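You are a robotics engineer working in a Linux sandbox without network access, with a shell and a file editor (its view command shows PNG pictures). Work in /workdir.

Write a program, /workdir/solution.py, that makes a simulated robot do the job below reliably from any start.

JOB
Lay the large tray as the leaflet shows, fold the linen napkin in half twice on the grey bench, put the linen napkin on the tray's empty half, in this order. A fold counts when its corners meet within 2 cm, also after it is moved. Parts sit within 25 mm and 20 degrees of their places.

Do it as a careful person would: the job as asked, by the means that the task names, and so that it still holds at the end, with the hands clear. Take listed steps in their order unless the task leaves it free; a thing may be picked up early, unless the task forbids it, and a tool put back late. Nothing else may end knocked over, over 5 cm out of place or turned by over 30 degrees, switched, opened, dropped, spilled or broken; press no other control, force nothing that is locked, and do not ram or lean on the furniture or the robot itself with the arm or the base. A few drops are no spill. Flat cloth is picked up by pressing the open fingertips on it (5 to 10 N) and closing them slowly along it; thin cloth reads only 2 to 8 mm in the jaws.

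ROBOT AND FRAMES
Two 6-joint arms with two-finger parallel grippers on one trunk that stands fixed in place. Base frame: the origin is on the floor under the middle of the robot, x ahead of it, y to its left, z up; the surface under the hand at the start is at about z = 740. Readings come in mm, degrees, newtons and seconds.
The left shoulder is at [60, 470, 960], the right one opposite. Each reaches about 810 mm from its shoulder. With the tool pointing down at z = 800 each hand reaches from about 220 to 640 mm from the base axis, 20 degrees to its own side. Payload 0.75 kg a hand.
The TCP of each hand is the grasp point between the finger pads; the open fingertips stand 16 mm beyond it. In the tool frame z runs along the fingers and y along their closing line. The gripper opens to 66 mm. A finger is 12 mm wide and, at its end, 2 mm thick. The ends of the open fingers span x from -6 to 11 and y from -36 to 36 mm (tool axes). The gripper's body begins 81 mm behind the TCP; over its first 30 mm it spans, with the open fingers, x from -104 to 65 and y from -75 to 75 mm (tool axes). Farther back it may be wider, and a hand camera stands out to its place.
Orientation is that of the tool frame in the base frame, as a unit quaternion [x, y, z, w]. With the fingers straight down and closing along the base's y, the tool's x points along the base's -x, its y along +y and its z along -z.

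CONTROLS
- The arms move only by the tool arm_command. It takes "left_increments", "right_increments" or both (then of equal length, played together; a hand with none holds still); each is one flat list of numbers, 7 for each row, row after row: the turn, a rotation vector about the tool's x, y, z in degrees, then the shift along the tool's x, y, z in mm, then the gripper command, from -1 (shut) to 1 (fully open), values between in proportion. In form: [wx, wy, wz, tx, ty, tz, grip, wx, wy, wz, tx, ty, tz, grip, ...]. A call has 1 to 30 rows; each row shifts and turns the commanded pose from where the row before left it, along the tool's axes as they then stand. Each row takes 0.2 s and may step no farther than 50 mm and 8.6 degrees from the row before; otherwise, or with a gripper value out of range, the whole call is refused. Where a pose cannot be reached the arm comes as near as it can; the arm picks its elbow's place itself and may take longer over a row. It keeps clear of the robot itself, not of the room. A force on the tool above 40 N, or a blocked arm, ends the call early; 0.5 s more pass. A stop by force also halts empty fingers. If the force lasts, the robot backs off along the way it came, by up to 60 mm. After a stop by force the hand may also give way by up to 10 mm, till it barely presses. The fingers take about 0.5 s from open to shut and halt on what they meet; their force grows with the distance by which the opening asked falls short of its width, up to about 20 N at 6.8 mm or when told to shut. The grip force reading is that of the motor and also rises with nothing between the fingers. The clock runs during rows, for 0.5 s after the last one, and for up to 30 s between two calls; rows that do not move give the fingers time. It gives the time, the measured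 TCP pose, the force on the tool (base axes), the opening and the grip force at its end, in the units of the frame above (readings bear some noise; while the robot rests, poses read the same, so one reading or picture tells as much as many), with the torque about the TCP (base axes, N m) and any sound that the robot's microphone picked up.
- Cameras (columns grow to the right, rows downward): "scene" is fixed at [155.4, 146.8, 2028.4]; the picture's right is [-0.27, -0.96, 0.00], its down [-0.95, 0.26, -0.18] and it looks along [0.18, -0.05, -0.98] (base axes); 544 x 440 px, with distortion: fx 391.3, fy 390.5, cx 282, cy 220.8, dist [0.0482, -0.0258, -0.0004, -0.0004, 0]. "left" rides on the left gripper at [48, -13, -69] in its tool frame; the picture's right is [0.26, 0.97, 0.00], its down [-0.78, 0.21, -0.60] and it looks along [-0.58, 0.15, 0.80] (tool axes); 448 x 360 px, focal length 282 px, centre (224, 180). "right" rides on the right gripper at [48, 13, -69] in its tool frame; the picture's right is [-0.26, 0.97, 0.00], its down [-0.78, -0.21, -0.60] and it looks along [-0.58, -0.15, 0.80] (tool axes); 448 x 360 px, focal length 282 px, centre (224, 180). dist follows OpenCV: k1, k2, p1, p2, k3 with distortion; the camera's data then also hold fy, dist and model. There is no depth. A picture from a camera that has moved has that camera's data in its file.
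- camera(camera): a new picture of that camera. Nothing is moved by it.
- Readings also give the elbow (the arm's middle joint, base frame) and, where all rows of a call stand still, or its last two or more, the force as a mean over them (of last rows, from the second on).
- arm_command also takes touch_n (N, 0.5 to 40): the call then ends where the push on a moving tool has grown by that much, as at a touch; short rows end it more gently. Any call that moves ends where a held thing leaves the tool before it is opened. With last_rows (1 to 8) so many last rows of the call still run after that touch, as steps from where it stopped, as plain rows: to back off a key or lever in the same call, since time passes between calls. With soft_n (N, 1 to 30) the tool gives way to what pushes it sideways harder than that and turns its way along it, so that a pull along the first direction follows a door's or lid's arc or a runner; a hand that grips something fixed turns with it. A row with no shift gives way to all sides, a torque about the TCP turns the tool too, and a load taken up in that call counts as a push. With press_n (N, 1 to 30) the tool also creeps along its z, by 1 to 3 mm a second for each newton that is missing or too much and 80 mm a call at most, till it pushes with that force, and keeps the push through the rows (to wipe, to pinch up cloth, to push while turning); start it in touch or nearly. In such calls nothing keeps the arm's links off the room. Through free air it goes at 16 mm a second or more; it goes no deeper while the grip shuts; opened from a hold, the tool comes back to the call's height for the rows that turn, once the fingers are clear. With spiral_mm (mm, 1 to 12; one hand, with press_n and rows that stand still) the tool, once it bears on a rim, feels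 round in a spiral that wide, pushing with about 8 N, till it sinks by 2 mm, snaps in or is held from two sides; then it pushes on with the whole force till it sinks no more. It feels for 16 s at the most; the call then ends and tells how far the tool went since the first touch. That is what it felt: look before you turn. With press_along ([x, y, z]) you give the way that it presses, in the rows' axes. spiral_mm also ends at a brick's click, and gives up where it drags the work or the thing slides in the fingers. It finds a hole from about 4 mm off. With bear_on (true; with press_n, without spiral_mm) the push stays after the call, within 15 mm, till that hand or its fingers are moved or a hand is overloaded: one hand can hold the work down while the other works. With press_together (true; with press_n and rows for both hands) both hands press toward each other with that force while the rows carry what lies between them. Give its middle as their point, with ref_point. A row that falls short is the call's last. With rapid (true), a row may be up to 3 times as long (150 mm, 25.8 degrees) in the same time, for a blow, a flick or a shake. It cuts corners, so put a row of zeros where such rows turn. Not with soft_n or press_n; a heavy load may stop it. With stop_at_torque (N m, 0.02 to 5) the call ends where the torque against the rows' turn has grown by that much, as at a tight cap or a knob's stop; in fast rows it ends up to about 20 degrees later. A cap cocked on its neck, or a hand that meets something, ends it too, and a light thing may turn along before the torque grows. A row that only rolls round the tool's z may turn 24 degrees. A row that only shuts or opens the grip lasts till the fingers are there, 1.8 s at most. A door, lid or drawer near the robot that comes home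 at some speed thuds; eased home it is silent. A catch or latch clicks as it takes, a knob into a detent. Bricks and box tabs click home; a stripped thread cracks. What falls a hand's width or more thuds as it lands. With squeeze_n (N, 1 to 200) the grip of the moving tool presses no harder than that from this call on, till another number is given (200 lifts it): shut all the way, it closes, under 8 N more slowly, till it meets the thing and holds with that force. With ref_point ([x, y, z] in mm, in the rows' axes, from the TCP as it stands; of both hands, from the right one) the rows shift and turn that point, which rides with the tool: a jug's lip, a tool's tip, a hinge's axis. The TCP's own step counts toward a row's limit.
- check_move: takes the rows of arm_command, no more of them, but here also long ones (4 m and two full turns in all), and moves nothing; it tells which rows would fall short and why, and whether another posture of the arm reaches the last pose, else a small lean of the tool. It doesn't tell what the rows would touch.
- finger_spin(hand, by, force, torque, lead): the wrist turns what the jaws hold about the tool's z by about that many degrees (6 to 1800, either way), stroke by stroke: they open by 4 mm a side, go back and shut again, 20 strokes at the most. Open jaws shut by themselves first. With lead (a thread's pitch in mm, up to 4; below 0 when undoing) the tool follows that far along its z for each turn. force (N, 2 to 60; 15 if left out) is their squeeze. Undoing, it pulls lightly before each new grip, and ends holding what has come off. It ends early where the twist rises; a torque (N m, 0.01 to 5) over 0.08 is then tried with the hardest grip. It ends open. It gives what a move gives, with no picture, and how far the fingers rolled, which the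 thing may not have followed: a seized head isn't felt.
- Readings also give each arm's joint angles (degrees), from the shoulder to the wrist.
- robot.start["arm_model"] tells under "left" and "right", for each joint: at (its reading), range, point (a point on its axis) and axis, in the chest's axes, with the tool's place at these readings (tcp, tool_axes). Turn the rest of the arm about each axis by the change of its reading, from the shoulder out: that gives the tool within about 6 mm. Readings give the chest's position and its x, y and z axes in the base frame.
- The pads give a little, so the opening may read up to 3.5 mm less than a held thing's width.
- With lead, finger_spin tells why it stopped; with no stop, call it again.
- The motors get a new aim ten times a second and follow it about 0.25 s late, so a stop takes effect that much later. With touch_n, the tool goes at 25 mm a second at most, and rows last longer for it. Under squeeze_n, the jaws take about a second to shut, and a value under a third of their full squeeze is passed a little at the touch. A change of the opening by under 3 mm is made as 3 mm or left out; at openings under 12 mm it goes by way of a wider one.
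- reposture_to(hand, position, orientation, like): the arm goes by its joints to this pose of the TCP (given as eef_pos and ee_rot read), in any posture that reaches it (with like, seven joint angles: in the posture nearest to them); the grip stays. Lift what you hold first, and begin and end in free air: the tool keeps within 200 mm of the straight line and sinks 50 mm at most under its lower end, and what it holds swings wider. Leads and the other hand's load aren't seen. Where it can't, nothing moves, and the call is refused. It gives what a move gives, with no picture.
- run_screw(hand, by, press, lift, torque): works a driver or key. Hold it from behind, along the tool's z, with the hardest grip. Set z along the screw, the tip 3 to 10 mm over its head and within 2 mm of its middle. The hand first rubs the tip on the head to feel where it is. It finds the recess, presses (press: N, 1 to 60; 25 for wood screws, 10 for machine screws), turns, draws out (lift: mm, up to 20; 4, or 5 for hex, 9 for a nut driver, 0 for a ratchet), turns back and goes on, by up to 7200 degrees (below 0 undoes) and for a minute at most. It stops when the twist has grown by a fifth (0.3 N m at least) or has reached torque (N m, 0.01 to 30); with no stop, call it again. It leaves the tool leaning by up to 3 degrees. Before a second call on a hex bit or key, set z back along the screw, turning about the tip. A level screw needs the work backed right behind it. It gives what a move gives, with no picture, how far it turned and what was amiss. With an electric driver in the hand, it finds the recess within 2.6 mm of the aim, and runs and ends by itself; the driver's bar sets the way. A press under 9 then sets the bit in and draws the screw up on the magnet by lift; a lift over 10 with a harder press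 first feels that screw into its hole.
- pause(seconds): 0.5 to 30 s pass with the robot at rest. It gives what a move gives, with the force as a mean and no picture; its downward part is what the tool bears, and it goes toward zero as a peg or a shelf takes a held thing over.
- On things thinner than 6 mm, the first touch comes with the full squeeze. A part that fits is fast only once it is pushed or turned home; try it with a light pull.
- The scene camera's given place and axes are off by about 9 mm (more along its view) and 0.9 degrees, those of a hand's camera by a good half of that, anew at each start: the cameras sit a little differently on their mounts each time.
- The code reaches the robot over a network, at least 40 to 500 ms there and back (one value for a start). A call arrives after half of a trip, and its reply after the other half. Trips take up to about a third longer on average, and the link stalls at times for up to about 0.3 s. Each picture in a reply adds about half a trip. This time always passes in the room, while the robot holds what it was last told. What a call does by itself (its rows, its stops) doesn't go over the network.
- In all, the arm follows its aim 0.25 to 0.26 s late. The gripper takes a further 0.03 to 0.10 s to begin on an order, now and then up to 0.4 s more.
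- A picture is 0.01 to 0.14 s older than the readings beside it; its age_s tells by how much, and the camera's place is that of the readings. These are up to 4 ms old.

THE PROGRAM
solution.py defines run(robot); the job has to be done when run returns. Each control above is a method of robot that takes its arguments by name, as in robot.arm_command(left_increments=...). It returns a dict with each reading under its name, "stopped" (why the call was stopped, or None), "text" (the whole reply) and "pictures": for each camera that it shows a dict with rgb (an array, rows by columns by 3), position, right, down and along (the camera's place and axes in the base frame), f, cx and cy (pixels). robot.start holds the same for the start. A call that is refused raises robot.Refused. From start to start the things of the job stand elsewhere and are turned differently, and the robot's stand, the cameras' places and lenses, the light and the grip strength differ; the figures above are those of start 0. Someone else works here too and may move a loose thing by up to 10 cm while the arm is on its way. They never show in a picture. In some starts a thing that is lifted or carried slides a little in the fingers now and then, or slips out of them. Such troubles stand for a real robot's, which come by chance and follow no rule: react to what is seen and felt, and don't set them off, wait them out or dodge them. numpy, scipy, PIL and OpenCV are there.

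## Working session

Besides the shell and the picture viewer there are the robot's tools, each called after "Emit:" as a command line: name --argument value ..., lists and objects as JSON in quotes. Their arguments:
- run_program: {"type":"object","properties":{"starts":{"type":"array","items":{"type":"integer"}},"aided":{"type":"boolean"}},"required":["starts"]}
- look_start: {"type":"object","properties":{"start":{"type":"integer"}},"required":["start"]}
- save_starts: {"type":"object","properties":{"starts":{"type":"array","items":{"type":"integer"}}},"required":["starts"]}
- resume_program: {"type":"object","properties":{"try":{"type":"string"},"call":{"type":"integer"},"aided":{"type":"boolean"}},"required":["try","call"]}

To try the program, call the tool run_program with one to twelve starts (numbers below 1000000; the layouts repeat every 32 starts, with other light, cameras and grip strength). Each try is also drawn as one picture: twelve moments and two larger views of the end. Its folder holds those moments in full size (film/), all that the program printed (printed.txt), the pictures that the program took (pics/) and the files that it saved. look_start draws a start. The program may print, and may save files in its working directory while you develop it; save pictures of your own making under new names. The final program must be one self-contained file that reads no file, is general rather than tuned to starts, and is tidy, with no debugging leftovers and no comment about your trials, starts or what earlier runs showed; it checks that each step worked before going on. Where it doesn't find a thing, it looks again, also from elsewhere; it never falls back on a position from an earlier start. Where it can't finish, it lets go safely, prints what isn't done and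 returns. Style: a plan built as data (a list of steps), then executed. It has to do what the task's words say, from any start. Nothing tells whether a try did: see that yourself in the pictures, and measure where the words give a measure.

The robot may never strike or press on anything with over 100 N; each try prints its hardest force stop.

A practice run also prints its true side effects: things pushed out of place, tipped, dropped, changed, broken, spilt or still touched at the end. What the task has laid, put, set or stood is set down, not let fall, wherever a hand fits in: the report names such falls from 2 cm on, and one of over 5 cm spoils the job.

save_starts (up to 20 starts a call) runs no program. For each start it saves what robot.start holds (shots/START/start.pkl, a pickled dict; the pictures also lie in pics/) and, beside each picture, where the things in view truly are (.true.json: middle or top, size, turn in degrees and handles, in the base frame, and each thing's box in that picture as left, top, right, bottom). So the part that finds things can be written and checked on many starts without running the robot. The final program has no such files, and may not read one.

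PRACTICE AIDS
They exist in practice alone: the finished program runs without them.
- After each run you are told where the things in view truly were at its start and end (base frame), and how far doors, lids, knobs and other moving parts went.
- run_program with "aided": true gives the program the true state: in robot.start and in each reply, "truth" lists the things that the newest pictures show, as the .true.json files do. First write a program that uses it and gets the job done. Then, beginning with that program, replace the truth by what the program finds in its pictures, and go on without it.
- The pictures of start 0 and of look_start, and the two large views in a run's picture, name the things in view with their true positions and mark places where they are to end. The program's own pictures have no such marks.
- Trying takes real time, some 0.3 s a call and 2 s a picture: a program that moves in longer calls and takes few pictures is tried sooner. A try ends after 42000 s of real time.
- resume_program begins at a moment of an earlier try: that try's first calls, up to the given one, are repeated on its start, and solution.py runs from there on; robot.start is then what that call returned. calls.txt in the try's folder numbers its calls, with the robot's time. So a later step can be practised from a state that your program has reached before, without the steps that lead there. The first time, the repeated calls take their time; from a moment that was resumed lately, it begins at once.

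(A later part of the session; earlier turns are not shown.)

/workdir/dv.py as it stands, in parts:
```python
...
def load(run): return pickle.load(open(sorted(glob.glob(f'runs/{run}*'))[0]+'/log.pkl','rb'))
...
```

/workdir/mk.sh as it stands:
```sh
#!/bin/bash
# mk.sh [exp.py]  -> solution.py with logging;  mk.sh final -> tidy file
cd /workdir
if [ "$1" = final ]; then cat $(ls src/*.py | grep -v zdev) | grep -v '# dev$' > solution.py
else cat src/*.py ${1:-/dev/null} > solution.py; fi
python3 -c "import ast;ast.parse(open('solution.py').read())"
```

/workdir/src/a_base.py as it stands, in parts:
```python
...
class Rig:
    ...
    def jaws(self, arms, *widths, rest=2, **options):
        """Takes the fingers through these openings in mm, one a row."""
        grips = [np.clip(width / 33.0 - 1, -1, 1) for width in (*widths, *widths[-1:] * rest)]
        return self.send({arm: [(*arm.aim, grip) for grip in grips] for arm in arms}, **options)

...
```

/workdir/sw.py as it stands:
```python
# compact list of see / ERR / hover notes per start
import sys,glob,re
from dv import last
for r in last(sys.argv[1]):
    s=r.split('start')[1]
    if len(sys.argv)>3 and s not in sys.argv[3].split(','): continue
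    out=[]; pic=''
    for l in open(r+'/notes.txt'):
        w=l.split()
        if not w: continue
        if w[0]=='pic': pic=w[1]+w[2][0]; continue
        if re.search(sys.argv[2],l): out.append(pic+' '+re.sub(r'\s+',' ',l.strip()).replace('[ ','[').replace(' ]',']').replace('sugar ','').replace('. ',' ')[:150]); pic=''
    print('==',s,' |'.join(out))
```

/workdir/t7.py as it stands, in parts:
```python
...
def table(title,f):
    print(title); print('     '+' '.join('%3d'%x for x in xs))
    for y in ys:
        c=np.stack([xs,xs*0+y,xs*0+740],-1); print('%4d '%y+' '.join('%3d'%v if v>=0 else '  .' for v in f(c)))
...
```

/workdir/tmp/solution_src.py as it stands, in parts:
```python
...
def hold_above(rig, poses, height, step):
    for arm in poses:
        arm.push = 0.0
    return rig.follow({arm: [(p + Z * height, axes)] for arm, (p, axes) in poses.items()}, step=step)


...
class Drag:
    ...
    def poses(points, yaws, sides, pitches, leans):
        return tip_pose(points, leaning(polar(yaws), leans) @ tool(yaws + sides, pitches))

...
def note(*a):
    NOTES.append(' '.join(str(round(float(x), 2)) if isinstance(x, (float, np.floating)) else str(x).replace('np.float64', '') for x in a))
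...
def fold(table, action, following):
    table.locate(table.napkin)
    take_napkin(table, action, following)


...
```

```bash
cd /workdir && cat > exp.py <<'E'
def vary(k): VARIANT.update(mode=('provoke', 'provoke', 'fake1', 'fake2')[k % 4], done=0)
_make_plan = make_plan
def make_plan(table):
    return [step for step in _make_plan(table) if step[1] is not lay]
_pinch = pinch
def pinch(rig, poses, opening, *more):
    if VARIANT['mode'] == 'provoke' and not VARIANT['done']:
        VARIANT['done'] = 1; opening = 34
    return _pinch(rig, poses, opening, *more)
def FAKE(fold, poses, empty):
    if not VARIANT['done'] and VARIANT['mode'] == ('fake1' if fold.widest > 100 else 'fake2'):
        VARIANT['done'] = 1; note('FAKE'); arm = list(poses)[fold.widest < 100]
        hold_above(RIG[0], poses, 3, 10); RIG[0].jaws([arm], 14)
        return {arm: poses[arm]}
    return empty
RIG = []
_begin = begin
def begin(table): RIG.append(table.rig); _begin(table)
E
./mk.sh exp.py && python3 - <<'E'
import pickle,glob
for s in sorted(int(p.split('/')[1]) for p in glob.glob('shots/*/start.pkl')):
    st=pickle.load(open(f'shots/{s}/start.pkl','rb')); print(s,int(abs(st['pictures']['scene']['position'][0]*10))%4,end='; ')
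E
python3 dry.py 0 1 2 3 | cut -c1-100 | grep -v corner
```

```text
0 2; 1 1; 2 1; 3 1; 4 2; 5 1; 6 3; 7 0; 8 2; 9 2; 10 1; 11 3; 12 0; 13 0; 14 0; 15 2; 32 0; 33 3; 34 2; 35 0; 36 0; 37 2; 38 2; 39 3; 40 0; 41 1; 42 2; 43 3; 44 2; 45 1; 46 1; 47 1; 64 3; 65 0; 66 1; 69 0; 73 0; 75 0; 96 2; 97 3; 98 0; 101 1; 128 2; 129 2; 160 3; 161 2; 193 1; 225 3; 0 t 211 calls 88 cpu 5
     plan fold [400. -50. 740.] 92.05 to [ 400. -120.  740.] 165.0 [ 12. -30.  10.] [ -4. -30. -20.]
     plan fold [412.6 -73.2 740. ] 75.0 to [470.  20. 740.] 75.0 [36. 30.  0.] [36. 30. 30.] ease 6.
     option taken right 11.93 -12.21
1 t 198 calls 76 cpu 4
     plan fold [450. -50. 740.] 92.05 to [ 400. -120.  740.] 165.0 [ 12. -30.  10.] [ -4. -30. -20.]
     plan fold [412.6 -73.2 740. ] 75.0 to [470. -60. 740.] 90.0 [36. 30.  0.] [36. 30. 20.] ease 6.
     option taken right 7.37 -13.61
2 t 189 calls 77 cpu 5
     plan fold [450.  50. 740.] 92.05 to [440.  40. 740.] 15.0 [  0.  30. -30.] [12. 30. 30.] ease 7
     lean changed left 1.2 -8.0 [-6.   2.8]
     lean changed left 1.3 -8.0 [-6.  7.]
     plan fold [427.4  86.8 740. ] 105.0 to [470.  20. 740.] 90.0 [36. 30. 20.] [36. 30. 10.] ease 4
     option taken right 6.58 -14.46
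3 t 201 calls 79 cpu 5
     plan fold [343. 234. 740.] 89.59 to [400.  80. 740.] 5.0 [  8.  20. -20.] [20. 30. 20.] ease 3.
     lean changed right 0.0 -4.0 [0.7 4.8]
     lean changed right 1.0 4.0 [2.  8.1]
     plan fold [395.8 128.3 740. ] 95.0 to [470. 100. 740.] 90.0 [36. 30. 20.] [ 36.  30. -10.] ease
     option taken right 2.54 -27.79
```

Emit:
run_program --starts '[1,2,3,5,7,12,0,9,15,6,11,43]' --aided true

```text
start 1: the program ran to its end; ended at 368 s after 169 calls; force stops 0; side effects: none; picture: runs/035_start1/film.png
truly, at the start (base frame, mm): green saucer middle [337.0, 254.0, 751.0], turned -117.0 degrees; green cup middle [594.0, 213.0, 771.0], turned 32.0 degrees; sugar sachet middle [635.0, -357.0, 781.0], turned -95.0 degrees; linen napkin middle [450.0, -50.0, 740.0], its own corners [[305.0, 85.0, 740.0], [315.0, -195.0, 740.0], [595.0, -185.0, 740.0], [585.0, 95.0, 740.0]], 100% lying open; grey bench top [610.0, -150.0, 740.0], turned -90.0 degrees; tray's empty half top [440.0, -332.0, 748.0], turned -90.0 degrees; microwave timer dial middle [600.0, 827.0, 1007.0], turned to 0.0 degrees (shut 0.0, open 300.0); microwave power dial middle [600.0, 827.0, 1104.0], turned to 180.0 degrees (shut 0.0, open 180.0); large wooden tray middle [440.0, -415.0, 748.0], turned -90.0 degrees; sugar holder middle [635.0, -357.0, 752.0], turned -95.0 degrees; leaflet middle [806.0, -377.0, 873.0], turned -96.0 degrees
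truly, at the end (base frame, mm): green saucer middle [337.0, 254.0, 751.0], turned -117.0 degrees; green cup middle [594.0, 213.0, 771.0], turned 32.0 degrees; sugar sachet middle [635.0, -357.0, 781.0], turned -95.0 degrees; linen napkin middle [432.0, 4.0, 749.0], its own corners [[382.0, 47.0, 755.0], [378.0, 41.0, 742.0], [382.0, 54.0, 745.0], [380.0, 41.0, 752.0]], 16% lying open; grey bench top [610.0, -150.0, 740.0], turned -90.0 degrees; tray's empty half top [440.0, -332.0, 748.0], turned -90.0 degrees; large wooden tray middle [440.0, -415.0, 748.0], turned -90.0 degrees
truly, parts that move: microwave timer dial turns from 0 (shut) to 300 (open) degrees: 0 at the start, 0 to 0 on the way, 0 at the end; microwave power dial turns from 0 (shut) to 180 (open) degrees: 180 at the start, 180 to 180 on the way, 180 at the end
Could not put the napkin on the tray's empty half: the napkin cannot be picked up.
Not done: put the napkin on the tray's empty half; make the napkin's corners meet on the tray.

start 2: the program ran to its end; ended at 376 s after 201 calls; force stops 0; side effects: none; picture: runs/035_start2/film.png
truly, at the start (base frame, mm): green saucer middle [366.0, 304.0, 751.0], turned -102.0 degrees; green cup middle [646.0, 289.0, 771.0], turned 149.0 degrees; sugar sachet middle [629.0, -267.0, 781.0], turned -84.0 degrees; linen napkin middle [450.0, 50.0, 740.0], its own corners [[305.0, 185.0, 740.0], [315.0, -95.0, 740.0], [595.0, -85.0, 740.0], [585.0, 195.0, 740.0]], 100% lying open; grey bench top [610.0, -50.0, 740.0], turned -90.0 degrees; tray's empty half top [440.0, -232.0, 748.0], turned -90.0 degrees; microwave timer dial middle [600.0, 927.0, 1007.0], turned to 0.0 degrees (shut 0.0, open 300.0); microwave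 power dial middle [600.0, 927.0, 1104.0], turned to 180.0 degrees (shut 0.0, open 180.0); brass finial middle [400.0, -1040.0, 775.0], turned -90.0 degrees
truly, at the end (base frame, mm): green saucer middle [366.0, 304.0, 751.0], turned -102.0 degrees; green cup middle [646.0, 289.0, 771.0], turned 149.0 degrees; sugar sachet middle [629.0, -267.0, 781.0], turned -84.0 degrees; linen napkin middle [433.0, -247.0, 755.0], its own corners [[368.0, -225.0, 752.0], [371.0, -219.0, 757.0], [372.0, -224.0, 752.0], [371.0, -235.0, 753.0]], 14% lying open; grey bench top [610.0, -50.0, 740.0], turned -90.0 degrees; tray's empty half top [440.0, -232.0, 748.0], turned -90.0 degrees; large wooden tray middle [440.0, -315.0, 748.0], turned -90.0 degrees
truly, parts that move: microwave timer dial turns from 0 (shut) to 300 (open) degrees: 0 at the start, 0 to 0 on the way, 0 at the end; microwave power dial turns from 0 (shut) to 180 (open) degrees: 180 at the start, 180 to 180 on the way, 180 at the end

start 3: the program ran to its end; ended at 271 s after 120 calls; force stops 0; side effects: none; picture: runs/035_start3/film.png
truly, at the start (base frame, mm): green saucer middle [417.0, 437.0, 751.0], turned 99.0 degrees; green cup middle [656.0, 191.0, 771.0], turned 133.0 degrees; sugar sachet middle [572.0, -59.0, 781.0], turned -113.0 degrees; linen napkin middle [343.0, 234.0, 740.0], its own corners [[204.0, 375.0, 740.0], [202.0, 95.0, 740.0], [482.0, 93.0, 740.0], [484.0, 373.0, 740.0]], 100% lying open; grey bench top [560.0, 100.0, 740.0], turned -90.0 degrees; tray's empty half top [390.0, -82.0, 748.0], turned -90.0 degrees; large wooden tray middle [390.0, -165.0, 748.0], turned -90.0 degrees; sugar holder middle [572.0, -59.0, 752.0], turned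 -113.0 degrees; leaflet middle [756.0, -176.0, 873.0], turned -99.0 degrees
truly, at the end (base frame, mm): green saucer middle [417.0, 437.0, 751.0], turned 99.0 degrees; green cup middle [656.0, 191.0, 771.0], turned 133.0 degrees; sugar sachet middle [572.0, -59.0, 781.0], turned -113.0 degrees; linen napkin middle [427.0, 94.0, 745.0], its own corners [[365.0, 146.0, 740.0], [370.0, 140.0, 744.0], [369.0, 143.0, 742.0], [365.0, 139.0, 741.0]], 18% lying open; grey bench top [560.0, 100.0, 740.0], turned -90.0 degrees; tray's empty half top [390.0, -82.0, 748.0], turned -90.0 degrees
Could not put the napkin on the tray's empty half: no hand can draw the napkin onto the tray.
Not done: put the napkin on the tray's empty half; make the napkin's corners meet on the tray.

start 5: the program ran to its end; ended at 317 s after 129 calls; force stops 0; side effects: none; picture: runs/035_start5/film.png
truly, at the start (base frame, mm): green saucer middle [366.0, 334.0, 751.0], turned 16.0 degrees; green cup middle [634.0, 200.0, 771.0], turned 46.0 degrees; sugar sachet middle [581.0, -113.0, 781.0], turned -66.0 degrees; linen napkin middle [400.0, 0.0, 740.0], its own corners [[255.0, 135.0, 740.0], [265.0, -145.0, 740.0], [545.0, -135.0, 740.0], [535.0, 145.0, 740.0]], 100% lying open; grey bench top [560.0, -100.0, 740.0], turned -90.0 degrees; tray's empty half top [390.0, -282.0, 748.0], turned -90.0 degrees; large wooden tray middle [390.0, -365.0, 748.0], turned -90.0 degrees; microwave timer dial middle [550.0, 877.0, 1007.0], turned to 0.0 degrees (shut 0.0, open 300.0); sugar holder middle [581.0, -113.0, 752.0], turned -66.0 degrees
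truly, at the end (base frame, mm): green saucer middle [366.0, 334.0, 751.0], turned 16.0 degrees; green cup middle [634.0, 200.0, 771.0], turned 46.0 degrees; sugar sachet middle [584.0, -111.0, 781.0], turned -71.0 degrees; linen napkin middle [390.0, -284.0, 754.0], its own corners [[331.0, -230.0, 748.0], [326.0, -239.0, 748.0], [329.0, -231.0, 761.0], [332.0, -231.0, 750.0]], 16% lying open; grey bench top [560.0, -100.0, 740.0], turned -90.0 degrees; tray's empty half top [390.0, -282.0, 748.0], turned -90.0 degrees; large wooden tray middle [390.0, -365.0, 748.0], turned -90.0 degrees
truly, parts that move: microwave timer dial turns from 0 (shut) to 300 (open) degrees: 0 at the start, 0 to 0 on the way, 0 at the end

start 7: the program ran to its end; ended at 266 s after 123 calls; force stops 0; side effects: none; picture: runs/035_start7/film.png
truly, at the start (base frame, mm): green saucer middle [338.0, 184.0, 751.0], turned -86.0 degrees; green cup middle [524.0, 92.0, 771.0], turned -37.0 degrees; sugar sachet middle [629.0, -354.0, 781.0], turned -80.0 degrees; linen napkin middle [450.0, -150.0, 740.0], its own corners [[305.0, -15.0, 740.0], [315.0, -295.0, 740.0], [595.0, -285.0, 740.0], [585.0, -5.0, 740.0]], 100% lying open; grey bench top [610.0, -250.0, 740.0], turned -90.0 degrees; tray's empty half top [440.0, -432.0, 748.0], turned -90.0 degrees; large wooden tray middle [440.0, -515.0, 748.0], turned -90.0 degrees; sugar holder middle [629.0, -354.0, 752.0], turned -80.0 degrees
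truly, at the end (base frame, mm): green saucer middle [338.0, 184.0, 751.0], turned -86.0 degrees; green cup middle [524.0, 92.0, 771.0], turned -37.0 degrees; sugar sachet middle [629.0, -354.0, 781.0], turned -80.0 degrees; linen napkin middle [447.0, -428.0, 753.0], its own corners [[400.0, -355.0, 748.0], [398.0, -363.0, 748.0], [408.0, -354.0, 748.0], [404.0, -358.0, 749.0]], 17% lying open; grey bench top [610.0, -250.0, 740.0], turned -90.0 degrees; tray's empty half top [440.0, -432.0, 748.0], turned -90.0 degrees; large wooden tray middle [440.0, -515.0, 748.0], turned -90.0 degrees

start 12: the program ran to its end; ended at 409 s after 192 calls; force stops 0; side effects: none; picture: runs/035_start12/film.png
truly, at the start (base frame, mm): green saucer middle [342.0, 178.0, 751.0], turned -6.0 degrees; green cup middle [560.0, 204.0, 771.0], turned -85.0 degrees; sugar sachet middle [632.0, -337.0, 781.0], turned -81.0 degrees; linen napkin middle [489.0, -82.0, 740.0], its own corners [[326.0, 31.0, 740.0], [376.0, -245.0, 740.0], [652.0, -195.0, 740.0], [602.0, 81.0, 740.0]], 100% lying open; grey bench top [610.0, -200.0, 740.0], turned -90.0 degrees; tray's empty half top [440.0, -382.0, 748.0], turned -90.0 degrees; large wooden tray middle [440.0, -465.0, 748.0], turned -90.0 degrees; sugar holder middle [632.0, -337.0, 752.0], turned -81.0 degrees; leaflet middle [818.0, -313.0, 873.0], turned -98.0 degrees
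truly, at the end (base frame, mm): green saucer middle [342.0, 178.0, 751.0], turned -6.0 degrees; green cup middle [560.0, 204.0, 771.0], turned -85.0 degrees; sugar sachet middle [632.0, -337.0, 781.0], turned -81.0 degrees; linen napkin middle [433.0, -380.0, 755.0], its own corners [[392.0, -332.0, 763.0], [395.0, -345.0, 749.0], [392.0, -326.0, 756.0], [397.0, -338.0, 768.0]], 15% lying open; grey bench top [610.0, -200.0, 740.0], turned -90.0 degrees; tray's empty half top [441.0, -382.0, 748.0], turned -90.0 degrees; large wooden tray middle [441.0, -465.0, 748.0], turned -90.0 degrees

start 0: the program ran to its end; ended at 339 s after 148 calls; force stops 0; side effects: none; picture: runs/035_start0/film.png
truly, at the start (base frame, mm): green saucer middle [326.0, 265.0, 751.0], turned -85.0 degrees; green cup middle [639.0, 252.0, 771.0], turned 117.0 degrees; sugar sachet middle [566.0, -303.0, 781.0], turned -78.0 degrees; linen napkin middle [400.0, -50.0, 740.0], its own corners [[255.0, 85.0, 740.0], [265.0, -195.0, 740.0], [545.0, -185.0, 740.0], [535.0, 95.0, 740.0]], 100% lying open; grey bench top [560.0, -150.0, 740.0], turned -90.0 degrees; tray's empty half top [390.0, -332.0, 748.0], turned -90.0 degrees; microwave timer dial middle [550.0, 827.0, 1007.0], turned to 0.0 degrees (shut 0.0, open 300.0); large wooden tray middle [390.0, -415.0, 748.0], turned -90.0 degrees; sugar holder middle [566.0, -303.0, 752.0], turned -78.0 degrees; leaflet middle [737.0, -483.0, 873.0], turned -98.0 degrees
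truly, at the end (base frame, mm): green saucer middle [326.0, 265.0, 751.0], turned -85.0 degrees; green cup middle [639.0, 252.0, 771.0], turned 117.0 degrees; sugar sachet middle [566.0, -303.0, 781.0], turned -78.0 degrees; linen napkin middle [379.0, -347.0, 753.0], its own corners [[289.0, -321.0, 751.0], [283.0, -409.0, 748.0], [360.0, -247.0, 748.0], [364.0, -255.0, 749.0]], 26% lying open; grey bench top [560.0, -150.0, 740.0], turned -90.0 degrees; tray's empty half top [390.0, -332.0, 748.0], turned -90.0 degrees; large wooden tray middle [390.0, -415.0, 748.0], turned -90.0 degrees
truly, parts that move: microwave timer dial turns from 0 (shut) to 300 (open) degrees: 0 at the start, 0 to 0 on the way, 0 at the end
The napkin's corners are not seen to meet.

start 9: the program ran to its end; ended at 321 s after 134 calls; force stops 0; side effects: none; picture: runs/035_start9/film.png
truly, at the start (base frame, mm): green saucer middle [356.0, 323.0, 751.0], turned -86.0 degrees; green cup middle [665.0, 180.0, 771.0], turned -74.0 degrees; sugar sachet middle [629.0, -223.0, 781.0], turned -75.0 degrees; linen napkin middle [442.0, 42.0, 740.0], its own corners [[290.0, 168.0, 740.0], [316.0, -110.0, 740.0], [594.0, -84.0, 740.0], [568.0, 194.0, 740.0]], 100% lying open; grey bench top [610.0, -50.0, 740.0], turned -90.0 degrees; tray's empty half top [440.0, -232.0, 748.0], turned -90.0 degrees
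truly, at the end (base frame, mm): green saucer middle [356.0, 323.0, 751.0], turned -86.0 degrees; green cup middle [665.0, 180.0, 771.0], turned -74.0 degrees; sugar sachet middle [629.0, -223.0, 781.0], turned -75.0 degrees; linen napkin middle [438.0, -235.0, 754.0], its own corners [[397.0, -162.0, 748.0], [399.0, -167.0, 751.0], [388.0, -167.0, 749.0], [396.0, -167.0, 749.0]], 17% lying open; grey bench top [610.0, -50.0, 740.0], turned -90.0 degrees; tray's empty half top [440.0, -232.0, 748.0], turned -90.0 degrees; large wooden tray middle [440.0, -315.0, 748.0], turned -90.0 degrees

start 15: the program ran to its end; ended at 306 s after 134 calls; force stops 0; side effects: none; picture: runs/035_start15/film.png
truly, at the start (base frame, mm): green saucer middle [418.0, 281.0, 751.0], turned 174.0 degrees; green cup middle [701.0, 187.0, 771.0], turned 86.0 degrees; sugar sachet middle [621.0, -116.0, 781.0], turned -87.0 degrees; linen napkin middle [450.0, 50.0, 740.0], its own corners [[305.0, 185.0, 740.0], [315.0, -95.0, 740.0], [595.0, -85.0, 740.0], [585.0, 195.0, 740.0]], 100% lying open; grey bench top [610.0, -50.0, 740.0], turned -90.0 degrees; tray's empty half top [440.0, -232.0, 748.0], turned -90.0 degrees; brass finial middle [450.0, -1040.0, 775.0], turned -90.0 degrees
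truly, at the end (base frame, mm): green saucer middle [418.0, 281.0, 751.0], turned 174.0 degrees; green cup middle [701.0, 187.0, 771.0], turned 86.0 degrees; sugar sachet middle [621.0, -116.0, 781.0], turned -87.0 degrees; linen napkin middle [439.0, -238.0, 753.0], its own corners [[386.0, -174.0, 749.0], [382.0, -186.0, 749.0], [382.0, -178.0, 748.0], [387.0, -184.0, 748.0]], 17% lying open; grey bench top [610.0, -50.0, 740.0], turned -90.0 degrees; tray's empty half top [440.0, -232.0, 748.0], turned -90.0 degrees; large wooden tray middle [440.0, -315.0, 748.0], turned -90.0 degrees

start 6: the program ran to its end; ended at 415 s after 187 calls; force stops 0; side effects: none; picture: runs/035_start6/film.png
truly, at the start (base frame, mm): green saucer middle [328.0, 146.0, 751.0], turned 71.0 degrees; green cup middle [638.0, 180.0, 771.0], turned -68.0 degrees; sugar sachet middle [625.0, -276.0, 781.0], turned -76.0 degrees; linen napkin middle [450.0, -100.0, 740.0], its own corners [[305.0, 35.0, 740.0], [315.0, -245.0, 740.0], [595.0, -235.0, 740.0], [585.0, 45.0, 740.0]], 100% lying open; grey bench top [610.0, -200.0, 740.0], turned -90.0 degrees; tray's empty half top [440.0, -382.0, 748.0], turned -90.0 degrees; large wooden tray middle [440.0, -465.0, 748.0], turned -90.0 degrees; sugar holder middle [625.0, -276.0, 752.0], turned -76.0 degrees
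truly, at the end (base frame, mm): green saucer middle [328.0, 146.0, 751.0], turned 71.0 degrees; green cup middle [638.0, 180.0, 771.0], turned -68.0 degrees; sugar sachet middle [625.0, -276.0, 781.0], turned -76.0 degrees; linen napkin middle [443.0, -388.0, 755.0], its own corners [[376.0, -352.0, 755.0], [385.0, -350.0, 751.0], [381.0, -344.0, 753.0], [393.0, -349.0, 774.0]], 14% lying open; grey bench top [610.0, -200.0, 740.0], turned -90.0 degrees; tray's empty half top [440.0, -382.0, 748.0], turned -90.0 degrees; large wooden tray middle [440.0, -465.0, 748.0], turned -90.0 degrees

start 11: the program ran to its end; ended at 323 s after 164 calls; force stops 0; side effects: none; picture: runs/035_start11/film.png
truly, at the start (base frame, mm): green saucer middle [400.0, 396.0, 751.0], turned -84.0 degrees; green cup middle [582.0, 274.0, 771.0], turned -81.0 degrees; sugar sachet middle [566.0, -218.0, 781.0], turned -94.0 degrees; linen napkin middle [386.0, 16.0, 740.0], its own corners [[239.0, 148.0, 740.0], [254.0, -131.0, 740.0], [533.0, -116.0, 740.0], [518.0, 163.0, 740.0]], 100% lying open; grey bench top [560.0, -100.0, 740.0], turned -90.0 degrees; tray's empty half top [390.0, -282.0, 748.0], turned -90.0 degrees; sugar holder middle [566.0, -218.0, 752.0], turned -94.0 degrees; large wooden tray middle [390.0, -365.0, 748.0], turned -90.0 degrees; leaflet middle [733.0, -239.0, 873.0], turned -95.0 degrees
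truly, at the end (base frame, mm): green saucer middle [400.0, 396.0, 751.0], turned -84.0 degrees; green cup middle [582.0, 274.0, 771.0], turned -81.0 degrees; sugar sachet middle [566.0, -218.0, 781.0], turned -94.0 degrees; linen napkin middle [388.0, -284.0, 754.0], its own corners [[356.0, -216.0, 752.0], [348.0, -233.0, 751.0], [349.0, -225.0, 750.0], [354.0, -222.0, 751.0]], 15% lying open; grey bench top [560.0, -100.0, 740.0], turned -90.0 degrees; tray's empty half top [390.0, -282.0, 748.0], turned -90.0 degrees; large wooden tray middle [390.0, -365.0, 748.0], turned -90.0 degrees

start 43: the program ran to its end; ended at 379 s after 191 calls; force stops 0; side effects: none; picture: runs/035_start43/film.png
truly, at the start (base frame, mm): green saucer middle [400.0, 396.0, 751.0], turned -84.0 degrees; green cup middle [582.0, 274.0, 771.0], turned -81.0 degrees; sugar sachet middle [566.0, -218.0, 781.0], turned -94.0 degrees; linen napkin middle [386.0, 16.0, 740.0], its own corners [[239.0, 148.0, 740.0], [254.0, -131.0, 740.0], [533.0, -116.0, 740.0], [518.0, 163.0, 740.0]], 100% lying open; grey bench top [560.0, -100.0, 740.0], turned -90.0 degrees; tray's empty half top [390.0, -282.0, 748.0], turned -90.0 degrees; sugar holder middle [566.0, -218.0, 752.0], turned -94.0 degrees; large wooden tray middle [390.0, -365.0, 748.0], turned -90.0 degrees; leaflet middle [733.0, -239.0, 873.0], turned -95.0 degrees
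truly, at the end (base frame, mm): green saucer middle [400.0, 396.0, 751.0], turned -84.0 degrees; green cup middle [582.0, 274.0, 771.0], turned -81.0 degrees; sugar sachet middle [566.0, -218.0, 781.0], turned -94.0 degrees; linen napkin middle [386.0, -279.0, 754.0], its own corners [[336.0, -235.0, 748.0], [337.0, -243.0, 755.0], [328.0, -243.0, 759.0], [331.0, -238.0, 757.0]], 14% lying open; grey bench top [560.0, -100.0, 740.0], turned -90.0 degrees; tray's empty half top [390.0, -282.0, 748.0], turned -90.0 degrees; large wooden tray middle [390.0, -365.0, 748.0], turned -90.0 degrees
```

```bash
cd /workdir && python3 sw.py 035 "VARIANT|FAKE|RESULT (fold|make|put|carry|tips)|REL (pinch|up|drawn)|TROUBLE|STOP|Traceback|as seen" | sed -E 's/REL pinch (.) level [^|]* w ([0-9.]+) None/P\1 \2/g; s/RESULT //g; s/the napkin//g; s/make .s corners meet/EVEN/g; s/as seen/as/g; s/ None//g' | cut -c1-1150
```

```text
== 0  VARIANT {'mode': 'fake1', 'done': 0} |19l as [0.1 -0.2 0.] 43 64 |20r as [0.2 -0.2 0.] 43 64 | Pl 1.6 | Pr 1.6 |22r FAKE | Pl 1.9 |23l REL up 1.9 1.6 |26r fold  in half 155.3 [11.0, 1.0, 1.0, 11.0] |28l as [-2.5 3.7 0.] 21 44 |29r as [-3.3 -2.3 0.] 37 44 | Pl 4.5 | Pr 4.8 |31r REL up 1.9 1.9 |34r fold  in half again 214.0 142 |35r tips 3.48 true 142 | EVEN 218.1 142 |38r as [1.2 -0.1 0.] 1 29 |40r as [-0 -0 0.] 0 22 |42r as [-0 -0 0.] 0 27 | Pr 2.2 |43r REL drawn 1.9 |45r carry [6.8 6.8 0.] -21.37 | put  on the tray's empty half 288.6 179 |46r tips true 179 |48r tips true 179 |50r tips true 179 |52r tips true 179 |54r tips true 179 |55r EVEN on the tray 334.9 179
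== 1  VARIANT {'mode': 'provoke', 'done': 0} |18l as [-0.2 -0.2 0.] 42 66 |19r as [0.3 -0.1 0.] 43 66 | Pl 2.7 | Pr 1.7 |21r REL up 2.0 1.7 |24r fold  in half 143.5 [3.0, 6.0, 6.0, 3.0] |26l as [-0.9 1.3 0.] 31 45 |27r as [-0.9 -1 0.] 43 45 | Pl 2.0 | Pr 2.1 |29r REL up 2.0 2.0 |32r fold  in half again 201.4 22 |33l tips 24.44 true 22 |34l Pl 12.9 |36l tips 14.4 true 9 |37l Pl 12.7 |39l tips 15.86 true 6 |40l Pl 13.0 |42l tips 24.82 true 8 |43l Pl 12.9 |45l tips 19.43 true 15 | EVEN 296.8 15 |48r as [1.2 9.3 0.] 9 21 |50r as [-5 3.5 0.] 6 19 |52r as [1.5 8.5 0.] 7 22 |54r as [1.5 8.9 0.] 9 21 |56r as [-5.8 4.6 0.] 7 20 |58r as [2.3 10.7 0.] 10 20 |59r TROUBLE put  on the tray's empty half  cannot be picked up
== 2  VARIANT {'mode': 'provoke', 'done': 0} |18l as [0.1 -0.6 0.] 43 61 |19r as [-0 0.3 0.] 37 61 | Pl 1.6 | Pr 1.6 |21r REL up 1.6 1.6 |24r fold  in half 125.9 [6.0, 2.0, 2.0, 6.0] |26l as [-1.3 0 0.] 25 45 |27r as [1.3 -2.3 0.] 41 45 | Pl 1.8 | Pr 2.0 |29r REL up 1.8 2.0 |32r fold  in half again 179.0 26 |33l tips 23.56 true 26 |34l Pl 12.2 |36l tips 21.15 true 25 |37l Pl 12.2 |39l tips 25.16 true 19 |40l Pl 11.6 |42l tips 13.88 true 16 | EVEN 243.9 16 |45r as [-0.6 3.6 0.] 7 21 |47r as [1 4.1 0.] 11 22 | Pr 2.2 |48r REL drawn 2.2 |50r carry [-3.8 -12.8 0.] 0.55 | put  on the tray's empty half 294.9 18 |51r tips 23.25 true 18 |52r Pr 12.0 |54r tips 17.51 true 14 |55r Pr 12.0 |57r tips 19.39 true 15 |58r Pr 12.2 |60r tips 24.92 true 19 |61r Pr 12.4 |63r tips 19.71 true 16 | EVEN on the tray 372.3 16
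== 3  VARIANT {'mode': 'provoke', 'done': 0} |18l as [0.4 0.5 0.] 30 59 |19r as [-0.2 0 0.] 28 59 | Pl 2.6 | Pr 2.3 |21r REL up 1.7 1.7 |24r fold  in half 148.3 [13.0, 5.0, 5.0, 13.0] |26l as [0.1 1.2 0.] 24 43 |27r as [-1.9 -0.1 0.] 38 43 | Pl 2.0 | Pr 2.0 |29r REL up 1.7 2.0 |32r fold  in half again 203.7 23 |33l tips 26.66 true 23 |34l Pl 12.9 |36l tips 18.36 true 11 |37l Pl 13.2 |39l tips 8.58 true 9 | EVEN 253.8 9 |41r TROUBLE put  on the tray's empty half no hand can draw  onto the tray
== 5  VARIANT {'mode': 'provoke', 'done': 0} |20l as [-0.2 0.2 0.] 45 60 |21r as [-0.2 0.2 0.] 37 60 | Pl 1.5 | Pr 1.5 |23r REL up 1.5 1.5 |26r fold  in half 160.3 [9.0, 11.0, 11.0, 9.0] |28l as [-0.5 -0.2 0.] 22 43 |29r as [0.8 -1.2 0.] 38 43 | Pl 2.0 | Pr 2.2 |31r REL up 2.0 2.2 |34r fold  in half again 227.6 14 |35l tips 11.67 true 14 | EVEN 237.0 14 |38r as [-0.7 1.6 0.] 15 27 | Pr 2.2 |39r REL drawn 2.2 |41r carry [5.2 -3 0.] 7.05 | put  on the tray's empty half 284.1 24 |42r tips 26.91 true 24 |43r Pr 13.2 |45r tips 12.1 true 16 | EVEN on the tray 311.9 16
== 6  VARIANT {'mode': 'fake2', 'done': 0} |18l as [0.4 -0.1 0.] 40 63 |19r as [0.2 0.2 0.] 41 63 | Pl 0.0 | Pr 1.6 |21r STOP 109.3 stopped in row 5 (left hand): the held thing left the tool; the commanded pose is now the measured one [('left', [445.0, 27.0, 777.0], [-3. | Pl 1.8 |22l REL up 1.8 1.6 |25r fold  in half 148.7 [3.0, 5.0, 5.0, 3.0] |27l as [0.1 1.9 0.] 26 46 |28r as [-1.9 -1.5 0.] 36 46 | Pl 1.8 | Pr 5.2 |30r FAKE | Pr 2.5 |31r REL up 1.8 2.5 |34r fold  in half again 230.4 17 |35l tips 13.93 true 17 |36l Pl 11.8 |38l tips 18.74 true 24 |39l Pl 12.2 |41l tips 10.06 true 18 | EVEN 280.2 18 |44r as [0.6 0.1 0.] 6 24 |46r as [0 0 0.] 3 24 |48r as [0.3 0.1 0.] 3 23 |50r as [0.4 0.1 0.] 4 23 |52r as [0.6 0.1 0.] 6 24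 | Pr 2.1 |53r REL drawn 2.1 |55r carry [-3.8 3.8 0.] 4.0 | put  on the tray's empty half 386.2 19 |56r tips 16.77 true 19 |57r Pr 11.8 |59r tips 11.6 true 26 | EVEN on the tray 410.2 26
== 7  VARIANT {'mode': 'provoke', 'done': 0} |18l as [-0.2 -0.2 0.] 38 65 |19r as [-0.9 0.4 0.] 42 65 | Pl 1.9 | Pr 3.4 |21r REL up 1.9 1.8 |24r fold  in half 130.1 [5.0, 4.0, 4.0, 5.0] |26l as [-0 0.1 0.] 26 45 |27r as [-0.8 -0.5 0.] 38 45 | Pl 1.8 | Pr 2.2 |29r REL up 1.8 2.1 |32r fold  in half again 183.3 20 |33l tips 19.42 true 20 |34l Pl 11.7 |36l tips 9.6 true 10 | EVEN 210.3 10 |39r as [-1.1 -0.3 0.] 10 23 | Pr 2.2 |40r REL drawn 2.1 |42r carry [9 0 0.] -9.89 | put  on the tray's empty half 258.5 13 |43r tips 7.71 true 13 | EVEN on the tray 262.4 13
== 9  VARIANT {'mode': 'fake1', 'done': 0} |18l as [-0.5 0.4 0.] 41 58 |19r as [-0.8 0.5 0.] 32 58 | Pl 1.5 | Pr 1.9 |21r FAKE | Pl 1.9 |22l REL up 1.9 1.5 |25r fold  in half 167.2 [8.0, 6.0, 6.0, 8.0] |27l as [-0.4 1.7 0.] 17 41 |28r as [-1 0.4 0.] 37 41 | Pl 4.2 | Pr 5.3 |30r REL up 1.9 2.3 |33r fold  in half again 232.0 9 |34l tips 6.29 true 9 | EVEN 242.1 9 |37r as [-3.4 0.6 0.] 15 27 | Pr 2.3 |38r REL drawn 2.3 |40r carry [0.8 0 0.] -6.03 | put  on the tray's empty half 290.0 12 |41r tips 13.89 true 12 |42r Pr 12.5 |44r tips 12.53 true 11 | EVEN on the tray 315.6 11
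== 11  VARIANT {'mode': 'fake2', 'done': 0} |18l as [0.8 0.1 0.] 42 58 |19r as [-1.2 0.5 0.] 35 58 | Pl 1.5 | Pr 0.0 |21r Pr 1.9 |22r REL up 1.5 1.9 |25r fold  in half 138.4 [3.0, 2.0, 2.0, 3.0] |27l as [0.7 1.2 0.] 22 44 |28r as [-1.1 0.4 0.] 40 44 | Pl 1.9 | Pr 3.4 |30r FAKE | Pr 2.3 |31r REL up 1.9 2.3 |34r fold  in half again 213.2 24 |35l tips 22.32 true 24 |36l Pl 11.0 |38l tips 15.53 true 10 |39l Pl 12.2 |41l tips 13.34 true 12 | EVEN 256.9 12 |44r as [-0.5 0.9 0.] 9 20 |46r as [-1.3 0.8 0.] 14 21 | Pr 2.3 |47r REL drawn 2.3 |50r carry [-5.2 3.8 0.] -15.49 | put  on the tray's empty half 312.6 19 |51r tips 9.23 true 19 | EVEN on the tray 319.0 19
== 12  VARIANT {'mode': 'provoke', 'done': 0} |18l as [-0.2 0.3 0.] 38 63 |19r as [-0.2 0.3 0.] 43 63 | Pl 1.8 | Pr 1.8 |21r REL up 1.8 1.8 |24r fold  in half 135.6 [2.0, 3.0, 3.0, 2.0] |26l as [0.5 0.6 0.] 26 40 |27r as [-0.1 0.7 0.] 31 40 | Pl 2.1 | Pr 2.1 |29r REL up 1.8 2.1 |32r fold  in half again 191.6 22 |33l tips 20.8 true 22 |34l Pl 11.5 |36l tips 19.01 true 20 |37l Pl 11.2 |39l tips 27.72 true 20 |40l Pl 11.9 |42l tips 27.92 true 21 |43l Pl 11.5 |45l tips 21.06 true 23 | EVEN 289.3 23 |48r as [-0.7 2.7 0.] 7 20 |50r as [-0.7 3.8 0.] 8 21 |52r as [-0.6 3.5 0.] 4 21 | Pr 2.1 |53r REL drawn 2.1 |55r carry [-9.8 3 0.] 0.97 | put  on the tray's empty half 353.4 21 |56r tips 17.3 true 21 |57r Pr 11.5 |59r tips 21.06 true 22 |60r Pr 11.9 |62r tips 12.86 true 20 | EVEN on the tray 405.0 20
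== 15  VARIANT {'mode': 'fake1', 'done': 0} |18l as [0.8 -0.3 0.] 40 60 |19r as [0.2 0 0.] 38 60 | Pl 1.7 | Pr 1.7 |21r FAKE | Pl 1.8 |22l REL up 1.8 1.5 |25r fold  in half 157.6 [8.0, 4.0, 4.0, 8.0] |27l as [0.7 0.6 0.] 18 45 |28r as [-0.7 0.5 0.] 38 45 | Pl 2.0 | Pr 2.7 |30r REL up 2.0 2.0 |33r fold  in half again 222.4 15 |34l tips 15.44 true 15 |35l Pl 13.0 |37l tips 10.0 true 9 | EVEN 252.1 9 |40r as [-3.1 0.3 0.] 20 24 | Pr 2.2 |41r REL drawn 2.2 |43r carry [3 -6 0.] -0.9 | put  on the tray's empty half 296.7 13 |44r tips 12.65 true 13 | EVEN on the tray 301.1 13
== 43  VARIANT {'mode': 'fake2', 'done': 0} |18l as [0.3 0.3 0.] 44 62 |19r as [-0.3 0.1 0.] 39 62 | Pl 1.7 | Pr 1.7 |21r REL up 1.7 1.7 |24r fold  in half 132.8 [3.0, 4.0, 4.0, 3.0] |26l as [0.6 1.5 0.] 21 46 |27r as [-0.3 0.5 0.] 41 46 | Pl 1.7 | Pr 2.0 |29r FAKE | Pr 2.2 |30r REL up 1.7 2.2 |33r fold  in half again 203.1 47 |34l tips true 47 |36r tips 25.1 true 47 |37r Pr 12.3 |39r tips 33.53 true 23 |40r Pr 11.8 |42r tips 26.86 true 32 |43r Pr 11.2 |45r tips 19.47 true 18 | EVEN 293.9 18 |48r as [-4.1 1 0.] 13 22 | Pr 2.5 |49r REL drawn 2.2 |51r carry [-6 -6 0.] 1.73 | put  on the tray's empty half 334.9 23 |52r tips 24.52 true 23 |53r Pr 12.0 |55r tips 14.35 true 16 |56r Pr 12.9 |58r tips 14.01 true 16 | EVEN on the tray 375.0 16
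```

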